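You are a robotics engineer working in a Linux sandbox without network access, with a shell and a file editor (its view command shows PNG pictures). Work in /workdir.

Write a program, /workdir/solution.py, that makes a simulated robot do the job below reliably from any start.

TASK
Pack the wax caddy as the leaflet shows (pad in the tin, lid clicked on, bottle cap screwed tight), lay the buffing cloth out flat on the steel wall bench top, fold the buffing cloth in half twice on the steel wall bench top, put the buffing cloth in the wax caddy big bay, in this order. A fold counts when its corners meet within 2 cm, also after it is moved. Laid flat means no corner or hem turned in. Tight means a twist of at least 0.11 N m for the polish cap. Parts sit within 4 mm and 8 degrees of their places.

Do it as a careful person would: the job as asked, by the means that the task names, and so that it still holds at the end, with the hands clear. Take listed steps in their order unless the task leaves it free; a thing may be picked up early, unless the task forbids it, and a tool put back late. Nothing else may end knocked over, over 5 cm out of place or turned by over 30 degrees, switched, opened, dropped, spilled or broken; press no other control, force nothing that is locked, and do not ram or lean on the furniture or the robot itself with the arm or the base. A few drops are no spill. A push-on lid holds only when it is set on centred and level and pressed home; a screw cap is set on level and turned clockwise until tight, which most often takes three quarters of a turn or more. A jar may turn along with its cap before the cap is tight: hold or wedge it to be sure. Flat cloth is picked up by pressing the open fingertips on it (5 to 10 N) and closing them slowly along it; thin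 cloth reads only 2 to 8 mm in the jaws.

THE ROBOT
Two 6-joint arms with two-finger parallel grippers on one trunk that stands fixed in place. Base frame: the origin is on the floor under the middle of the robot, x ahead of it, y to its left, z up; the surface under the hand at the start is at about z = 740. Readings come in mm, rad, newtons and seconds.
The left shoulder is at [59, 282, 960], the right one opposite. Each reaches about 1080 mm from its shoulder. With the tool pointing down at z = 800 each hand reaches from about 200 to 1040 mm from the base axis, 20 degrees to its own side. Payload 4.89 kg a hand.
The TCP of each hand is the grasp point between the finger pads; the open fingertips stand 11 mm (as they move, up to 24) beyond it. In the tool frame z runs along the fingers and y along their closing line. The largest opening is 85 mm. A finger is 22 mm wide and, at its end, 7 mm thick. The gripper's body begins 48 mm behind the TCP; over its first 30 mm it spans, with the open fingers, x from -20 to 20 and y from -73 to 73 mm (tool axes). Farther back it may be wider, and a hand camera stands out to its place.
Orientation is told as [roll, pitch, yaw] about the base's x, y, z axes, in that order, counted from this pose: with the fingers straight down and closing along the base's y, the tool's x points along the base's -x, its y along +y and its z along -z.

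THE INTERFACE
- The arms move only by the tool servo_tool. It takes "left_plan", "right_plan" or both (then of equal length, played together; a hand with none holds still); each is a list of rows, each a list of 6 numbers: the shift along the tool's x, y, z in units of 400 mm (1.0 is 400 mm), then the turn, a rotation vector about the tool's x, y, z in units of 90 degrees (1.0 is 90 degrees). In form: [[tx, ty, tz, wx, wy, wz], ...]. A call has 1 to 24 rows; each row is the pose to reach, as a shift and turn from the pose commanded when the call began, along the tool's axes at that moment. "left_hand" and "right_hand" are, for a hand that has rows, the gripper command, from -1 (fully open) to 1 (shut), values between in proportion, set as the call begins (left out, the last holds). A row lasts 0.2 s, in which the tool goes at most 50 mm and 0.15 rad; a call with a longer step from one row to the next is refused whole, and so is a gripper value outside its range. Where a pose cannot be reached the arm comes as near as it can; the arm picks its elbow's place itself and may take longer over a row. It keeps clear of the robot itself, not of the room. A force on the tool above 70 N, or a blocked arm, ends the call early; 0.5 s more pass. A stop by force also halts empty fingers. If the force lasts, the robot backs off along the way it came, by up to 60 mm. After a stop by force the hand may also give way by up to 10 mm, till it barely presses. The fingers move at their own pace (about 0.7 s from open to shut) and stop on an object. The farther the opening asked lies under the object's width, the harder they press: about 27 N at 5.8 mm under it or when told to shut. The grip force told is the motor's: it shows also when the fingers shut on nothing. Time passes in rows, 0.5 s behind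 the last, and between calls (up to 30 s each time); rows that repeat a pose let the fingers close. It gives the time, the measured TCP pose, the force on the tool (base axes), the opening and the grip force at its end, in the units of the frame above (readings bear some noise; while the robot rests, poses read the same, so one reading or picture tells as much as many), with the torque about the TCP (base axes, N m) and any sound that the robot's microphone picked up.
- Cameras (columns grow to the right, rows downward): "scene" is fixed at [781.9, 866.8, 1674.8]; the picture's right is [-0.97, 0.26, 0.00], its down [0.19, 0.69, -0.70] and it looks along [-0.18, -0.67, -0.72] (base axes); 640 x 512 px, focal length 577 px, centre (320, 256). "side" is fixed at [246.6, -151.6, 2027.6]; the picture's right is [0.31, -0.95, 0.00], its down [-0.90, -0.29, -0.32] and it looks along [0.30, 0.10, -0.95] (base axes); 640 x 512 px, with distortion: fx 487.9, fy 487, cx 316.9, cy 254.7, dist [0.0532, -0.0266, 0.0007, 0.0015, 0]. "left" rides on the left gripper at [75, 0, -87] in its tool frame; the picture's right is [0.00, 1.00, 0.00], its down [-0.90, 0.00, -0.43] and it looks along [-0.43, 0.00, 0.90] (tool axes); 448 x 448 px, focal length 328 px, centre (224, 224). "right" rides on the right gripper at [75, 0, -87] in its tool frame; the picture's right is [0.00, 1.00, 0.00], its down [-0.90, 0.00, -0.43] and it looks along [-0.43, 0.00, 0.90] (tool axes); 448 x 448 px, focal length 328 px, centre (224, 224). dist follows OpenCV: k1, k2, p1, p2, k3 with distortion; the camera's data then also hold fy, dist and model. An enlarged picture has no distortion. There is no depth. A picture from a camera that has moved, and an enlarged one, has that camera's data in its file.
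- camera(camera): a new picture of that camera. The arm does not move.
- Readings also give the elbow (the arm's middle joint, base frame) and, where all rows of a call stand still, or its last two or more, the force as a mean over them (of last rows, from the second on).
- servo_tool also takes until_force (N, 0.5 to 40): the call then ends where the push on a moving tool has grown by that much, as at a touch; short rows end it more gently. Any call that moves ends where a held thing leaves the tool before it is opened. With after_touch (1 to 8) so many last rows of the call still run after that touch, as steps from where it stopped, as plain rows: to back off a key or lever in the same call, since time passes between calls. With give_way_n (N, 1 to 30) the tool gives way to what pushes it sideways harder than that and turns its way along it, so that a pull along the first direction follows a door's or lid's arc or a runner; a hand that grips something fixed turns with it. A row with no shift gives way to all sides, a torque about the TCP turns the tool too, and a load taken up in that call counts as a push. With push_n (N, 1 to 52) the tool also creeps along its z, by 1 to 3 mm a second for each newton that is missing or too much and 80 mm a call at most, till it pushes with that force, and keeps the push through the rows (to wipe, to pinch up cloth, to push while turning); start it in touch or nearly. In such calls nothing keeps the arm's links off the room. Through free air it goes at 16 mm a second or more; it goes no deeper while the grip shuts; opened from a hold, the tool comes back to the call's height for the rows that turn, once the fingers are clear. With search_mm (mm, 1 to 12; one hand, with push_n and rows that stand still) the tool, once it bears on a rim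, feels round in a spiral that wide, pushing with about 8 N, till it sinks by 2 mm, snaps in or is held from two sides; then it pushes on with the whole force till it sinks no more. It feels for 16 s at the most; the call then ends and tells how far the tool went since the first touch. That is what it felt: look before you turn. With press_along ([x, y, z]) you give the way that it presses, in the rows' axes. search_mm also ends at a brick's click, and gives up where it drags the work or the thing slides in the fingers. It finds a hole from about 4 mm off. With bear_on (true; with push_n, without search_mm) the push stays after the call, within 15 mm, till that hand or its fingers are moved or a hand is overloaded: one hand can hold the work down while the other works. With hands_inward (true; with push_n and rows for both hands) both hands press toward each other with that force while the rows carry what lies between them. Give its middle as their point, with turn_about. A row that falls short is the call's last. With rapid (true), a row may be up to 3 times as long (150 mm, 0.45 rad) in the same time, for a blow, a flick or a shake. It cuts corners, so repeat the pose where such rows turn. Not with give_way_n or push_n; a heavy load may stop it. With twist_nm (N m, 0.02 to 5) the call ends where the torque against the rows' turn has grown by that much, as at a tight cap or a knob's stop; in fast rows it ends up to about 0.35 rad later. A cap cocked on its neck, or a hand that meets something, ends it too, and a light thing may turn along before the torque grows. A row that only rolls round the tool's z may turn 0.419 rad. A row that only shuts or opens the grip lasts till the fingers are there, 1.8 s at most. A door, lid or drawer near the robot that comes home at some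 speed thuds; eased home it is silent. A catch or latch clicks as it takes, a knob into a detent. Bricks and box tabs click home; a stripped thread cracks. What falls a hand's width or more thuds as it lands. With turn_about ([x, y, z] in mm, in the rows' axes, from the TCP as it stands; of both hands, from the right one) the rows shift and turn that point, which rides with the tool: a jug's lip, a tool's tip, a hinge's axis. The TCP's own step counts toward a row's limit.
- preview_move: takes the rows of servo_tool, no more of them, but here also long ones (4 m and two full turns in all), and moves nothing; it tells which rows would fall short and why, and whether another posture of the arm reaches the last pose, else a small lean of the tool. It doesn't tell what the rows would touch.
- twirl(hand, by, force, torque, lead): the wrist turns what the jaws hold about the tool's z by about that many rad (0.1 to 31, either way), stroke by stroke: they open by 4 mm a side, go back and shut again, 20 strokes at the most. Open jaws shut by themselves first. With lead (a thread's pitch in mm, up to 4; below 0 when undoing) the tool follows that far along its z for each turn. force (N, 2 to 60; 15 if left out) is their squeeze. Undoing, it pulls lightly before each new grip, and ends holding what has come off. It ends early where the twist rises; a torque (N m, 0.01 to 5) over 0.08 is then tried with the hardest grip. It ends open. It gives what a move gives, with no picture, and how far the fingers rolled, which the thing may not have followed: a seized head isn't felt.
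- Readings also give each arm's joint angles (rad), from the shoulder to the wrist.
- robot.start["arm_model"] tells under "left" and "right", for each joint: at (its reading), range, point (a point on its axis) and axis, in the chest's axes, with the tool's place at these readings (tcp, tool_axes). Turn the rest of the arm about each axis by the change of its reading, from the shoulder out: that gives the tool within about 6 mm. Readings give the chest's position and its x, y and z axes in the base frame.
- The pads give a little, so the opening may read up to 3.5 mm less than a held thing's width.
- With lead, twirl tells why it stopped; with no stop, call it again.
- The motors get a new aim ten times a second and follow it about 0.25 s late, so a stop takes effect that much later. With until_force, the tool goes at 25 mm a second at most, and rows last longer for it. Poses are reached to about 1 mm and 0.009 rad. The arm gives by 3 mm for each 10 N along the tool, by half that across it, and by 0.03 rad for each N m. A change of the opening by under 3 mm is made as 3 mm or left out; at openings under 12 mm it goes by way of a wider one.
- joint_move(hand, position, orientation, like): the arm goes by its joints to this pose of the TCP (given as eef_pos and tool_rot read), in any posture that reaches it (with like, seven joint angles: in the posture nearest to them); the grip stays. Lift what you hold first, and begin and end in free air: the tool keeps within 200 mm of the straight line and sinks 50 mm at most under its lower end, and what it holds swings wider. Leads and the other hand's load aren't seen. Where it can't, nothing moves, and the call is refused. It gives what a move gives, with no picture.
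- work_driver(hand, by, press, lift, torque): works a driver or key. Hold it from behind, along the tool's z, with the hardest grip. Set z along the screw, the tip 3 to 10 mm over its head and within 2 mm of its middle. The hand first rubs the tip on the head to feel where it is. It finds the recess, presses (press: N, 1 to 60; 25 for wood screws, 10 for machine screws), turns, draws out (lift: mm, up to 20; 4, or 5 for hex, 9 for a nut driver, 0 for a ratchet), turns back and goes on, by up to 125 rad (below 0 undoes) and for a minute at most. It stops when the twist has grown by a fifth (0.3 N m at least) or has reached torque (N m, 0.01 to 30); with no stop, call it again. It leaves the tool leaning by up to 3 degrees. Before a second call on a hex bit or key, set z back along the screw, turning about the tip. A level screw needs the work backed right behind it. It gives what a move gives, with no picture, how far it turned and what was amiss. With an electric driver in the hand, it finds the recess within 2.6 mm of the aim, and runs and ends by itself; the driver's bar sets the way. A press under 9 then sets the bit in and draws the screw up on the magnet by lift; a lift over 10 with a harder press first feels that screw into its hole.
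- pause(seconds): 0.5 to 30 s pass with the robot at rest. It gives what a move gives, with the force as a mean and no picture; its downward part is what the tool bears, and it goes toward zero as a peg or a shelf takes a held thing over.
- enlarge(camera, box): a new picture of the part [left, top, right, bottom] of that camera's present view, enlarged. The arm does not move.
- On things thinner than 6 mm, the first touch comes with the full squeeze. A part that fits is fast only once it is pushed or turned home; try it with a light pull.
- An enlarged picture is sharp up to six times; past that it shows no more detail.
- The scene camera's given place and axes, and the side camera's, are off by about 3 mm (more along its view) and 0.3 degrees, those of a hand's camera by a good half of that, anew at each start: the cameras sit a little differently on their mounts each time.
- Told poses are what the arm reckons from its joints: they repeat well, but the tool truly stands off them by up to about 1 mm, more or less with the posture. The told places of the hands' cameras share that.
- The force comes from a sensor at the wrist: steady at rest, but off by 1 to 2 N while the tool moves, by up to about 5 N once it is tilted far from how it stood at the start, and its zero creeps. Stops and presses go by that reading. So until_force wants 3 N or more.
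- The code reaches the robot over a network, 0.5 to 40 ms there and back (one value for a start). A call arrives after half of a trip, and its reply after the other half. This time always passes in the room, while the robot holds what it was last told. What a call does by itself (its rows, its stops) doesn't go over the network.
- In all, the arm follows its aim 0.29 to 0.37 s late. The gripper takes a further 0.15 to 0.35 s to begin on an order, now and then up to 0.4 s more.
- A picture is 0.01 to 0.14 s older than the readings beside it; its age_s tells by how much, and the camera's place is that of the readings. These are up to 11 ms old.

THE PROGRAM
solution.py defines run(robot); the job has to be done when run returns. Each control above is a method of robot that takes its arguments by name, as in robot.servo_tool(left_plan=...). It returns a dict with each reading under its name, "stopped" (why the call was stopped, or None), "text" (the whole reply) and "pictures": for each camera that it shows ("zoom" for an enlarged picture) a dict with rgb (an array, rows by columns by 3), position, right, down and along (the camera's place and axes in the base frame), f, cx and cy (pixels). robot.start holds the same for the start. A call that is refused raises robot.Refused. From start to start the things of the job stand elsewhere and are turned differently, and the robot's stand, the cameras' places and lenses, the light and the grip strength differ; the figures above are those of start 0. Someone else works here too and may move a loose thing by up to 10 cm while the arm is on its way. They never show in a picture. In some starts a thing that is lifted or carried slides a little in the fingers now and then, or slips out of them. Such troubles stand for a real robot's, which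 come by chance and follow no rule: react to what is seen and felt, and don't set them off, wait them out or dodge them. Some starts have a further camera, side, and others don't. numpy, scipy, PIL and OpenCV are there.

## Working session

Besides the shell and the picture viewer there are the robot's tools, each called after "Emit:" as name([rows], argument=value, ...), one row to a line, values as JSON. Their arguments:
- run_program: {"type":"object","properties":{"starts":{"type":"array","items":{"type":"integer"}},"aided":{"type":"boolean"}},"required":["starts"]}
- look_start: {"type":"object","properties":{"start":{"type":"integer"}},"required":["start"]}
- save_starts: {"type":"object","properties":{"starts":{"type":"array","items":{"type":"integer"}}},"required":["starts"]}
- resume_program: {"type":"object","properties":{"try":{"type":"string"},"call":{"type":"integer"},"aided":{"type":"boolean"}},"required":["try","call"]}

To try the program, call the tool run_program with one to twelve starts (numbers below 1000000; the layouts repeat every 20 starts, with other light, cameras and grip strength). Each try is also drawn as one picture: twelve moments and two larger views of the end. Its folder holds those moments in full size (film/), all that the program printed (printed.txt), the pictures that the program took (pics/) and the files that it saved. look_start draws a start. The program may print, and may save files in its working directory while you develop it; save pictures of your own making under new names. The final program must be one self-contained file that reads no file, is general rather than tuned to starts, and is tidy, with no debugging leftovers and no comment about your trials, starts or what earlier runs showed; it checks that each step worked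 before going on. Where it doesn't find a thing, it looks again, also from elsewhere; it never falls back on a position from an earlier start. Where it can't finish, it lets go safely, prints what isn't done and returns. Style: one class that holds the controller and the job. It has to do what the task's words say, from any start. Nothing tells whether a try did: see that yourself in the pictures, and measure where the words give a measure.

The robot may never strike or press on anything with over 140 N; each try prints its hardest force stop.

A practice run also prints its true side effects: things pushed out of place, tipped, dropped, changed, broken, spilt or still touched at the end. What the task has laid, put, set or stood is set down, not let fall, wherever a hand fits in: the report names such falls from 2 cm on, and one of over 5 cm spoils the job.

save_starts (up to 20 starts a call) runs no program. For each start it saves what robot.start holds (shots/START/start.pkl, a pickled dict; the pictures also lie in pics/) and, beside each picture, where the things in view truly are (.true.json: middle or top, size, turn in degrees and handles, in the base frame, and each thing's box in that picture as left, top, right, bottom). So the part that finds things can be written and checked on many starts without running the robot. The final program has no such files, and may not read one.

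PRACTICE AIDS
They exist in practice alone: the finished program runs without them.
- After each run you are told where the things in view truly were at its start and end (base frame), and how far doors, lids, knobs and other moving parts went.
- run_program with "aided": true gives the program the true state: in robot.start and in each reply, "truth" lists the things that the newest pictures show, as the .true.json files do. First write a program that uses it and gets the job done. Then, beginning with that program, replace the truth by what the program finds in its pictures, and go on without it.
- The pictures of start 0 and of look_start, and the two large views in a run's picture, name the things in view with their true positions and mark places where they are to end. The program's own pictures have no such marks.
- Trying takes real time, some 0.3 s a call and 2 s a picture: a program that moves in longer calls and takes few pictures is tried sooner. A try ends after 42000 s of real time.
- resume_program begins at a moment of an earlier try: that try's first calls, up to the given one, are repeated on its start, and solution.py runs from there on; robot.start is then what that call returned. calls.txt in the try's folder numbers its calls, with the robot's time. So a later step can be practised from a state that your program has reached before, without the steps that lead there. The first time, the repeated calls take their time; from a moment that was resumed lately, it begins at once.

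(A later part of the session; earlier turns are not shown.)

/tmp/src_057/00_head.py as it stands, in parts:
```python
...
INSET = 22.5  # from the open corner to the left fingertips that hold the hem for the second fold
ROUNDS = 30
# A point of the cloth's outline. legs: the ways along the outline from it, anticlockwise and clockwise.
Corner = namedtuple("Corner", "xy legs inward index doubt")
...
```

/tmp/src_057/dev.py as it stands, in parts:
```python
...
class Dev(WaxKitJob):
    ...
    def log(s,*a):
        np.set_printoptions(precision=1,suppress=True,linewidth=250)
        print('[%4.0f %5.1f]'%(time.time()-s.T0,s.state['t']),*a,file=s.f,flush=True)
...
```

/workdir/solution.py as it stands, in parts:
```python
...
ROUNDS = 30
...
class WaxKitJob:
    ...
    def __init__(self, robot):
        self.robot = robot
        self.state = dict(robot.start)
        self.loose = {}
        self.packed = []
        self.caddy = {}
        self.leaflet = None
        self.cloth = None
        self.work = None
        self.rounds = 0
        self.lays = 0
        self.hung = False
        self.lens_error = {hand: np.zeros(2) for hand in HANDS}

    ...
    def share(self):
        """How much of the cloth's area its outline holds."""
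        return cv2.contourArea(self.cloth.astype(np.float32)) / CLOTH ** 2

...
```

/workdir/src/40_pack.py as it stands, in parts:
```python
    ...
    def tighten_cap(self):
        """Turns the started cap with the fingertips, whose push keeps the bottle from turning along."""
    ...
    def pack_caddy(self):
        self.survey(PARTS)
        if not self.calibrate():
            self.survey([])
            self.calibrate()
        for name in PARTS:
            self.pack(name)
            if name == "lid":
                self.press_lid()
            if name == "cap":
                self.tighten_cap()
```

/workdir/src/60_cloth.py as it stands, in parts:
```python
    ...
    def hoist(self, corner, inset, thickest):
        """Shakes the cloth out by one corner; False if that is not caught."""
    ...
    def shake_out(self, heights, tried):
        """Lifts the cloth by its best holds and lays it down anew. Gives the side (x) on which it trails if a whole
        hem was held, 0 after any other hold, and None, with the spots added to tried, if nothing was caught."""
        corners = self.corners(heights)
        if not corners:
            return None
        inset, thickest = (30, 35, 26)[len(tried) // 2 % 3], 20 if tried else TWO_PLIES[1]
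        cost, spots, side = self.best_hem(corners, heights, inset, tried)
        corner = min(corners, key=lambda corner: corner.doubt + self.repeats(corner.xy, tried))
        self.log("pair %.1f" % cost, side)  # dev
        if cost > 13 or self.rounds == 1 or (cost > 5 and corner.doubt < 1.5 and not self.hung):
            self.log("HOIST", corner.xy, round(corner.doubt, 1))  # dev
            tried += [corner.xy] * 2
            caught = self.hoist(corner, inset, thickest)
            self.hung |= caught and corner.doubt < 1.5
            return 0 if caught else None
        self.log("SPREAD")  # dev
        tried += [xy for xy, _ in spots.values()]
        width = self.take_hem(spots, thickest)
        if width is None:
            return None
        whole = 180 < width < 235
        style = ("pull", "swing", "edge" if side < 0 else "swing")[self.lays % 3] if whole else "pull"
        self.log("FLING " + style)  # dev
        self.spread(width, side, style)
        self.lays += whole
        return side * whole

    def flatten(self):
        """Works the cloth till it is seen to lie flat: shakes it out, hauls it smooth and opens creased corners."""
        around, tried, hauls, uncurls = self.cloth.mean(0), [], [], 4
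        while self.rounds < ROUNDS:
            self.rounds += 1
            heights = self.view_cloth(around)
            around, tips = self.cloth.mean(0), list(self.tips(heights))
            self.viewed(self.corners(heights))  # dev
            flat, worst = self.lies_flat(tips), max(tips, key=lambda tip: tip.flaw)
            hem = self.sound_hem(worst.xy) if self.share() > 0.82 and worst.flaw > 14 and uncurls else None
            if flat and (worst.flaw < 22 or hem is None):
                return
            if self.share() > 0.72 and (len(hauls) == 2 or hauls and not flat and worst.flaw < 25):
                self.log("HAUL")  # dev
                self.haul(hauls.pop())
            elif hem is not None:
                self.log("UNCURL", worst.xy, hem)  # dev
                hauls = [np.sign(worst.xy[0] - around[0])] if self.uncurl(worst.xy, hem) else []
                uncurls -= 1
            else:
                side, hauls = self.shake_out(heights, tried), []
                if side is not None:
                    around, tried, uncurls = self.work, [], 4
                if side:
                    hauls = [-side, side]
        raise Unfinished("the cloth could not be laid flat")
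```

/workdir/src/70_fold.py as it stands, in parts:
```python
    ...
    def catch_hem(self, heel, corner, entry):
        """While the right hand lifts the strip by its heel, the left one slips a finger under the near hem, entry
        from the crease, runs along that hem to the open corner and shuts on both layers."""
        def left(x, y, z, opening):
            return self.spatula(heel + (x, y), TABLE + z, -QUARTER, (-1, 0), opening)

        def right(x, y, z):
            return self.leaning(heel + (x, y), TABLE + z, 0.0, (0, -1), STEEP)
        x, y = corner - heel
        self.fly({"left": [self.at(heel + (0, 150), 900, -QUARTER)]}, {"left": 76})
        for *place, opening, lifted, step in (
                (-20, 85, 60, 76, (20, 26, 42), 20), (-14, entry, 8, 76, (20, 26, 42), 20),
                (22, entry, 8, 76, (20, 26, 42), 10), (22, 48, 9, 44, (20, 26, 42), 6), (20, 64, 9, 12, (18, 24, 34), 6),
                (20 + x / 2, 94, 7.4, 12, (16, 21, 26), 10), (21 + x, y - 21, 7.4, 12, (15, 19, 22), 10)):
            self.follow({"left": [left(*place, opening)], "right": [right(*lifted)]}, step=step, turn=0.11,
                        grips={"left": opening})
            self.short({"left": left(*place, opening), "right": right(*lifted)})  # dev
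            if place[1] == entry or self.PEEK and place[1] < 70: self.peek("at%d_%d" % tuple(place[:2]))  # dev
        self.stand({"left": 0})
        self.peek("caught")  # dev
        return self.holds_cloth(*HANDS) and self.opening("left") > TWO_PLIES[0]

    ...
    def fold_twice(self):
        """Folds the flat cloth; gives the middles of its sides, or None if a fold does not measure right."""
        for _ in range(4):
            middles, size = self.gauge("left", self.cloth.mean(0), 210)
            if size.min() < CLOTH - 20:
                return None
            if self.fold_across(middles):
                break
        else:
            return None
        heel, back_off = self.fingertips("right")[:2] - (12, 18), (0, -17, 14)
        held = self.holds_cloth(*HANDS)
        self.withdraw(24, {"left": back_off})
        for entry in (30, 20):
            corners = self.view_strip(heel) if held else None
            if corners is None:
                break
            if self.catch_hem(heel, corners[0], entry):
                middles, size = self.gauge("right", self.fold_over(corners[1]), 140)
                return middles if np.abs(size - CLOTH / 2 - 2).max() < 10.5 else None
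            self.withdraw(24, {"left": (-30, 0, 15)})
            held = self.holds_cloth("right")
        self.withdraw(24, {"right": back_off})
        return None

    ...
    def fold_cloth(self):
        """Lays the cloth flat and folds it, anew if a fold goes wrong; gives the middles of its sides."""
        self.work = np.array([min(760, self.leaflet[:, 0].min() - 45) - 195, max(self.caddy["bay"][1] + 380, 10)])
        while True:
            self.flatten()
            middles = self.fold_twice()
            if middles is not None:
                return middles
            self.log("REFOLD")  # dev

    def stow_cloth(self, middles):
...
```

```bash
cd /workdir; for s in 100 104 105 107 110 111; do echo == $s; grep -A1 -E "FAR exp| laid " runs/056_start$s/log.txt | grep -v "^--" | grep -v "fold1" | cut -c13-170 | tail -10; done; ls runs/056_start110/p08[5-9]*png runs/056_start110/p09*png
```

```text
== 100
 FAR expected [637.9 127. ] seen [634.4 119.3] tips [415.5 104.2 823.4]
    true [[636.0, 122.0, 741.0], [638.0, 117.0, 741.0], [406.0, 126.0, 840.0], [405.0, 124.0, 843.0]] 845.0
 FAR expected [632.4 117.3] seen [629.6 122.2] tips [494.5  98.8 881.1]
    true [[630.0, 123.0, 741.0], [632.0, 118.0, 741.0], [493.0, 121.0, 900.0], [493.0, 119.0, 902.0]] 906.0
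 FAR expected [627.6 120.2] seen [629.7 123. ] tips [557.8  99.7 851. ]
    true [[631.0, 123.0, 741.0], [633.0, 118.0, 741.0], [563.0, 122.0, 870.0], [565.0, 119.0, 870.0]] 875.0
 FAR expected [627.7 121. ] seen [630.5 123.1] tips [590.9 100.4 801.6]
    true [[632.0, 123.0, 741.0], [634.0, 118.0, 741.0], [601.0, 122.0, 819.0], [602.0, 120.0, 819.0]] 822.0
 laid | l [625.2, 98.9, 774.6] F[-0.5, -1.1, 0.1] o2.4 g38.1 | r [618.1, -30.1, 774.4] F[0.4, 2.1, -0.4] o2.4 g37.9  
    true [[631.0, 123.0, 741.0], [634.0, 118.0, 741.0], [623.0, 121.0, 771.0], [624.0, 119.0, 771.0]] 772.0
== 104
 FAR expected [609.6 127.7] seen [613.1 127. ] tips [388.1 105.1 823.2]
    true [[614.0, 129.0, 742.0], [615.0, 126.0, 741.0], [380.0, 131.0, 834.0], [378.0, 128.0, 840.0]] 844.0
 FAR expected [611.1 125. ] seen [608.3 129.2] tips [473.5 104.  881.5]
    true [[610.0, 129.0, 742.0], [612.0, 127.0, 741.0], [471.0, 129.0, 895.0], [471.0, 126.0, 900.0]] 905.0
 FAR expected [606.3 127.2] seen [609.1 128.6] tips [536.7 104.4 850.6]
    true [[611.0, 129.0, 742.0], [612.0, 127.0, 741.0], [540.0, 130.0, 865.0], [542.0, 127.0, 868.0]] 873.0
 FAR expected [607.1 126.6] seen [609.2 128. ] tips [570.5 104.2 802.2]
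    true [[611.0, 129.0, 742.0], [612.0, 127.0, 741.0], [577.0, 130.0, 816.0], [579.0, 127.0, 818.0]] 821.0
 laid | l [605.0, 104.0, 775.0] F[-0.5, 1.0, 0.9] o2.8 g19.7 | r [598.4, -22.5, 775.4] F[-1.5, 1.7, 1.4] o2.8 g9.8  
    true [[611.0, 128.0, 742.0], [612.0, 126.0, 741.0], [599.0, 129.0, 768.0], [602.0, 127.0, 770.0]] 770.0
== 105
 FAR expected [637.7 131.5] seen [652.4 121. ] tips [415.2 108.6 823.6]
    true [[642.0, 120.0, 742.0], [408.0, 129.0, 835.0], [407.0, 128.0, 840.0], [642.0, 122.0, 745.0]] 845.0
 FAR expected [650.4 119. ] seen [637.8 123.9] tips [511.7 102.3 881.6]
    true [[634.0, 122.0, 742.0], [510.0, 123.0, 895.0], [511.0, 121.0, 899.0], [634.0, 124.0, 745.0]] 907.0
 FAR expected [635.8 121.9] seen [636.5 123.3] tips [565.4 102.3 850.7]
    true [[634.0, 122.0, 742.0], [569.0, 123.0, 864.0], [571.0, 121.0, 867.0], [634.0, 124.0, 745.0]] 875.0
 FAR expected [634.5 121.3] seen [635.2 123.4] tips [598.1 100.2 802.2]
    true [[634.0, 122.0, 742.0], [605.0, 120.0, 815.0], [607.0, 119.0, 817.0], [634.0, 124.0, 745.0]] 823.0
 laid | l [629.8, 99.2, 775.0] F[-1.7, -2.4, 0.6] o2.5 g32.9 | r [619.8, -30.9, 774.6] F[-1.3, 1.9, -1.5] o2.5 g33.1  
    true [[627.0, 122.0, 742.0], [624.0, 120.0, 767.0], [627.0, 119.0, 769.0], [627.0, 124.0, 745.0]] 770.0
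== 107
 FAR expected [642.3 127.7] seen [658.4 116.5] tips [420.2 105.2 823. ]
    true [[644.0, 115.0, 744.0], [412.0, 127.0, 836.0], [411.0, 124.0, 840.0], [646.0, 119.0, 748.0]] 844.0
 FAR expected [656.4 114.5] seen [641.  119.4] tips [518.2  97.  881.2]
    true [[635.0, 117.0, 744.0], [517.0, 119.0, 897.0], [517.0, 116.0, 900.0], [637.0, 121.0, 748.0]] 906.0
 FAR expected [639.  117.4] seen [639.  119.5] tips [568.1  97.8 850.4]
    true [[635.0, 117.0, 744.0], [573.0, 119.0, 866.0], [575.0, 116.0, 868.0], [637.0, 121.0, 748.0]] 874.0
 FAR expected [637.  117.5] seen [637.7 118.9] tips [600.4  96.8 801.8]
    true [[635.0, 117.0, 744.0], [608.0, 118.0, 816.0], [610.0, 115.0, 817.0], [637.0, 121.0, 748.0]] 822.0
 laid | l [632.3, 94.7, 775.0] F[0.0, -3.0, 0.8] o2.7 g37.1 | r [622.0, -34.8, 773.8] F[-1.2, 1.7, -0.8] o2.3 g36.8  
    true [[631.0, 114.0, 744.0], [628.0, 116.0, 769.0], [630.0, 114.0, 770.0], [633.0, 118.0, 748.0]] 770.0
== 110
 FAR expected [602.8 128.2] seen [615.4 121.2] tips [381.1 105.2 823.5]
    true [[601.0, 127.0, 750.0], [604.0, 124.0, 741.0], [372.0, 126.0, 839.0], [369.0, 121.0, 846.0]] 846.0
 FAR expected [613.4 119.2] seen [598.7 123.4] tips [475.  100.2 882. ]
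    true [[594.0, 128.0, 750.0], [597.0, 125.0, 741.0], [473.0, 121.0, 900.0], [473.0, 116.0, 907.0]] 907.0
 FAR expected [596.7 121.4] seen [596.7 122.8] tips [526.3 100.  850.5]
    true [[594.0, 128.0, 750.0], [597.0, 125.0, 741.0], [532.0, 121.0, 869.0], [534.0, 116.0, 874.0]] 874.0
 FAR expected [594.7 120.8] seen [598.2 122.9] tips [558.  100.5 802.1]
    true [[595.0, 128.0, 750.0], [598.0, 125.0, 741.0], [567.0, 121.0, 819.0], [571.0, 116.0, 823.0]] 823.0
 laid | l [594.1, 99.0, 774.5] F[-1.8, -3.1, 3.5] o2.3 g42.9 | r [584.5, -31.8, 774.3] F[0.4, 0.9, 0.4] o2.3 g42.9  
    true [[596.0, 127.0, 750.0], [599.0, 123.0, 741.0], [591.0, 120.0, 771.0], [595.0, 115.0, 775.0]] 775.0
== 111
 FAR expected [624.9 129.4] seen [620.7 128. ] tips [402.9 106.2 822.9]
    true [[621.0, 129.0, 741.0], [629.0, 112.0, 741.0], [396.0, 128.0, 835.0], [393.0, 125.0, 842.0]] 844.0
 FAR expected [618.7 126. ] seen [615.9 129.5] tips [481.4 104.8 881.8]
    true [[615.0, 130.0, 741.0], [624.0, 114.0, 741.0], [480.0, 126.0, 896.0], [480.0, 123.0, 903.0]] 904.0
 FAR expected [613.9 127.5] seen [614.6 131. ] tips [542.6 105.7 850.3]
    true [[615.0, 130.0, 741.0], [624.0, 114.0, 741.0], [547.0, 127.0, 865.0], [550.0, 124.0, 870.0]] 872.0
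 FAR expected [612.6 129. ] seen [614.7 131.1] tips [577.6 106.7 802.1]
    true [[615.0, 130.0, 741.0], [624.0, 114.0, 741.0], [585.0, 128.0, 816.0], [588.0, 125.0, 820.0]] 821.0
 laid | l [610.2, 107.5, 775.3] F[0.5, -6.4, -2.8] o2.3 g40.4 | r [605.1, -23.2, 773.9] F[-0.5, 2.4, 1.1] o2.3 g40.7  
    true [[615.0, 130.0, 741.0], [624.0, 114.0, 741.0], [605.0, 129.0, 768.0], [609.0, 126.0, 772.0]] 772.0
runs/056_start110/p085_peek_at-14_30.png
runs/056_start110/p086_peek_at22_30.png
runs/056_start110/p087_peek_caught.png
runs/056_start110/p088_fold_over_.png
runs/056_start110/p089_fold_over_.png
runs/056_start110/p090_fold_over_.png
runs/056_start110/p091_fold_over_.png
runs/056_start110/p092_peek_laid.png
runs/056_start110/p093_gauge_.png
runs/056_start110/p094_gauge_.png
runs/056_start110/p095_spot_cloth_.png
runs/056_start110/p096_gauge_.png
runs/056_start110/p097_gauge_.png
```

```bash
cd /workdir; python3 - <<'E'
def sub(f,a,b,n=1):
    s=open('src/'+f).read(); assert s.count(a)==n,(f,a,s.count(a)); open('src/'+f,'w').write(s.replace(a,b))
C='60_cloth.py'; F='70_fold.py'
sub('00_head.py','''        self.lays = 0
        self.hung = False
''','''        self.lays = 0  # from a whole hem
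        self.vain = 0  # lays in a row that left the cloth doubled
        self.hung = False  # from a free corner
''')
sub('00_head.py','ROUNDS = 30\n','ROUNDS = 20  # how often the cloth is looked at and worked before it is given up\n')
sub(C,'''        if cost > 13 or self.rounds == 1 or (cost > 5 and corner.doubt < 1.5 and not self.hung):
''','''        if self.share() > 0.6:
            self.vain = 0
        if cost + 2.5 * self.vain > 13 or (cost > 5 and corner.doubt < 1.5 and not self.hung):
''')
sub(C,'''            caught = self.hoist(corner, inset, thickest)
            self.hung |= caught and corner.doubt < 1.5
            return 0 if caught else None
''','''            if not self.hoist(corner, inset, thickest):
                return None
            print("The cloth was shaken out by one corner.")
            self.vain, self.hung = 0, self.hung or corner.doubt < 1.5
            return 0
''')
sub(C,'''        self.lays += whole
''','''        print(f"The cloth was laid down from two holds {width:.0f} mm apart.")
        self.lays += whole
        self.vain += 1
''')
sub(C,'''        around, tried, hauls, uncurls = self.cloth.mean(0), [], [], 4
''','''        around, tried, hauls, uncurls = self.cloth.mean(0), [], [], 4
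        self.vain, self.hung = 6, False
''')
sub(C,'''            if flat and (worst.flaw < 22 or hem is None):
''','''            print(f"The cloth lies {self.share():.0%} open.")
            if flat and (worst.flaw < 22 or hem is None):
''')
sub(F,'''                (-20, 85, 60, 76, (20, 26, 42), 20), (-14, entry, 8, 76, (20, 26, 42), 20),
                (22, entry, 8, 76, (20, 26, 42), 10), (22, 48, 9, 44, (20, 26, 42), 6), (20, 64, 9, 12, (18, 24, 34), 6),
                (20 + x / 2, 94, 7.4, 12, (16, 21, 26), 10), (21 + x, y - 21, 7.4, 12, (15, 19, 22), 10)):
''','''                (-20, 85, 60, 76, (20, 26, 42), 20), (-14, entry, 8, 76, (20, 26, 42), 20),
                (22, entry, 8, 76, (20, 26, 42), 10), (22, 48, 9, 44, (20, 26, 42), 6),
                (20, 64, 9, 12, (18, 24, 34), 6), (20 + x / 2, 94, 7.4, 12, (16, 21, 26), 10),
                (21 + x, y - 21, 7.4, 12, (15, 19, 22), 10)):
''')
sub(F,'''                return middles if np.abs''','''                print(f"The folded cloth measures {size[0]:.0f} by {size[1]:.0f} mm.")
                return middles if np.abs''')
sub(F,'''            self.log("REFOLD")  # dev
''','''            print("The folds did not come out right; the cloth is laid flat again.")
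''')
sub('40_pack.py','''                self.tighten_cap()
''','''                self.tighten_cap()
            print(f"The {name} is packed.")
''')
E
./mk.sh; awk 'length>120{print FILENAME": "FNR": "length}' solution.py; python3 mock2.py | tail -25; ./mk.sh exps/spoil.py; python3 /tmp/m4.py | tail; grep -E "SHORT|STOP" /tmp/mock/log.txt | head; ./mk.sh; sed -n '/def shake_out/,/could not be laid flat/p' solution.py
```

```text
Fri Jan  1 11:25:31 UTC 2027
solution.py: 1281: 121
joint7 right 3.01 [600.6, -29.6, 823.9]
joint7 right 3.28 [619.4, -32.0, 774.3]
joint7 right 3.28 [619.4, -32.0, 774.3]
joint7 right 3.25 [619.4, -54.0, 870.3]
The job is done.
mock ok 302 calls 498 s
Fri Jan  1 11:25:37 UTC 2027
True
True
True
True
True
True
True
True
mock ok 260 calls 404 s
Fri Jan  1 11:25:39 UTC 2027
    def shake_out(self, heights, tried):
        """Lifts the cloth by its best holds and lays it down anew. Gives the side (x) on which it trails if a whole
        hem was held, 0 after any other hold, and None, with the spots added to tried, if nothing was caught."""
        corners = self.corners(heights)
        if not corners:
            return None
        inset, thickest = (30, 35, 26)[len(tried) // 2 % 3], 20 if tried else TWO_PLIES[1]
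        cost, spots, side = self.best_hem(corners, heights, inset, tried)
        corner = min(corners, key=lambda corner: corner.doubt + self.repeats(corner.xy, tried))
        if cost > 13 or self.rounds == 1 or (cost > 5 and corner.doubt < 1.5 and not self.hung):
            tried += [corner.xy] * 2
            caught = self.hoist(corner, inset, thickest)
            self.hung |= caught and corner.doubt < 1.5
            return 0 if caught else None
        tried += [xy for xy, _ in spots.values()]
        width = self.take_hem(spots, thickest)
        if width is None:
            return None
        whole = 180 < width < 235
        style = ("pull", "swing", "edge" if side < 0 else "swing")[self.lays % 3] if whole else "pull"
        self.spread(width, side, style)
        self.lays += whole
        return side * whole

    def flatten(self):
        """Works the cloth till it is seen to lie flat: shakes it out, hauls it smooth and opens creased corners."""
        around, tried, hauls, uncurls = self.cloth.mean(0), [], [], 4
        while self.rounds < ROUNDS:
            self.rounds += 1
            heights = self.view_cloth(around)
            around, tips = self.cloth.mean(0), list(self.tips(heights))
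            flat, worst = self.lies_flat(tips), max(tips, key=lambda tip: tip.flaw)
            hem = self.sound_hem(worst.xy) if self.share() > 0.82 and worst.flaw > 14 and uncurls else None
            if flat and (worst.flaw < 22 or hem is None):
                return
            if self.share() > 0.72 and (len(hauls) == 2 or hauls and not flat and worst.flaw < 25):
                self.haul(hauls.pop())
            elif hem is not None:
                hauls = [np.sign(worst.xy[0] - around[0])] if self.uncurl(worst.xy, hem) else []
                uncurls -= 1
            else:
                side, hauls = self.shake_out(heights, tried), []
                if side is not None:
                    around, tried, uncurls = self.work, [], 4
                if side:
                    hauls = [-side, side]
        raise Unfinished("the cloth could not be laid flat")Traceback (most recent call last):
  File "<stdin>", line 4, in <module>
  File "<stdin>", line 2, in sub
AssertionError: ('00_head.py', '        self.lays = 0\n        self.hung = False\n', 0)
```

```bash
cd /workdir; grep -n "self.hung = False" src/*; python3 - <<'E'
def sub(f,a,b,n=1):
    s=open('src/'+f).read(); assert s.count(a)==n,(f,a,s.count(a)); open('src/'+f,'w').write(s.replace(a,b))
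C='60_cloth.py'; F='70_fold.py'
sub('10_motion.py','''        self.lays = 0
        self.hung = False
''','''        self.lays = 0  # from a whole hem
        self.vain = 0  # lays in a row that left the cloth doubled
        self.hung = False  # from a free corner
''')
sub('00_head.py','ROUNDS = 30\n','ROUNDS = 20  # how often the cloth is looked at and worked before it is given up\n')
sub(C,'''        if cost > 13 or self.rounds == 1 or (cost > 5 and corner.doubt < 1.5 and not self.hung):
''','''        if self.share() > 0.6:
            self.vain = 0
        if cost + 2.5 * self.vain > 13 or (cost > 5 and corner.doubt < 1.5 and not self.hung):
''')
sub(C,'''            caught = self.hoist(corner, inset, thickest)
            self.hung |= caught and corner.doubt < 1.5
            return 0 if caught else None
''','''            if not self.hoist(corner, inset, thickest):
                return None
            print("The cloth was shaken out by one corner.")
            self.vain, self.hung = 0, self.hung or corner.doubt < 1.5
            return 0
''')
sub(C,'''        self.lays += whole
''','''        print(f"The cloth was laid down from two holds {width:.0f} mm apart.")
        self.lays += whole
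        self.vain += 1
''')
sub(C,'''        around, tried, hauls, uncurls = self.cloth.mean(0), [], [], 4
''','''        around, tried, hauls, uncurls = self.cloth.mean(0), [], [], 4
        self.vain, self.hung = 6, False
''')
sub(C,'''            if flat and (worst.flaw < 22 or hem is None):
''','''            print(f"The cloth lies {self.share():.0%} open.")
            if flat and (worst.flaw < 22 or hem is None):
''')
sub(F,'''                (-20, 85, 60, 76, (20, 26, 42), 20), (-14, entry, 8, 76, (20, 26, 42), 20),
                (22, entry, 8, 76, (20, 26, 42), 10), (22, 48, 9, 44, (20, 26, 42), 6), (20, 64, 9, 12, (18, 24, 34), 6),
                (20 + x / 2, 94, 7.4, 12, (16, 21, 26), 10), (21 + x, y - 21, 7.4, 12, (15, 19, 22), 10)):
''','''                (-20, 85, 60, 76, (20, 26, 42), 20), (-14, entry, 8, 76, (20, 26, 42), 20),
                (22, entry, 8, 76, (20, 26, 42), 10), (22, 48, 9, 44, (20, 26, 42), 6),
                (20, 64, 9, 12, (18, 24, 34), 6), (20 + x / 2, 94, 7.4, 12, (16, 21, 26), 10),
                (21 + x, y - 21, 7.4, 12, (15, 19, 22), 10)):
''')
sub(F,'''                return middles if np.abs''','''                print(f"The folded cloth measures {size[0]:.0f} by {size[1]:.0f} mm.")
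                return middles if np.abs''')
sub(F,'''            self.log("REFOLD")  # dev
''','''            print("The folds did not come out right; the cloth is laid flat again.")
''')
sub('40_pack.py','''                self.tighten_cap()
''','''                self.tighten_cap()
            print(f"The {name} is packed.")
''')
E
./mk.sh; awk 'length>120{print FILENAME": "FNR": "length}' solution.py; python3 mock2.py | grep -v joint7| tail -25; ./mk.sh exps/spoil.py; python3 /tmp/m4.py | tail -2; grep -E "SHORT|STOP" /tmp/mock/log.txt | head; ./mk.sh
```

```text
src/10_motion.py:16:        self.hung = False
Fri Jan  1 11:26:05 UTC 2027
The tin is packed.
The pad is packed.
The lid is packed.
The bottle is packed.
The cap is packed.
The brush is packed.
The cloth lies 31% open.
The cloth was shaken out by one corner.
The cloth lies 39% open.
The cloth was laid down from two holds 195 mm apart.
The cloth lies 79% open.
The cloth lies 84% open.
The cloth was laid down from two holds 209 mm apart.
The cloth lies 57% open.
The cloth was laid down from two holds 211 mm apart.
The cloth lies 92% open.
The cloth lies 98% open.
The folded cloth measures 152 by 152 mm.
The job is done.
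mock ok 302 calls 498 s
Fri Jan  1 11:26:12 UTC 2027
True
mock ok 260 calls 404 s
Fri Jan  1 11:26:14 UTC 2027
```

```bash
cd /workdir; cp -r src /tmp/src_058; cp solution.py /tmp/solution_058.py
```

```text
(no output)
```

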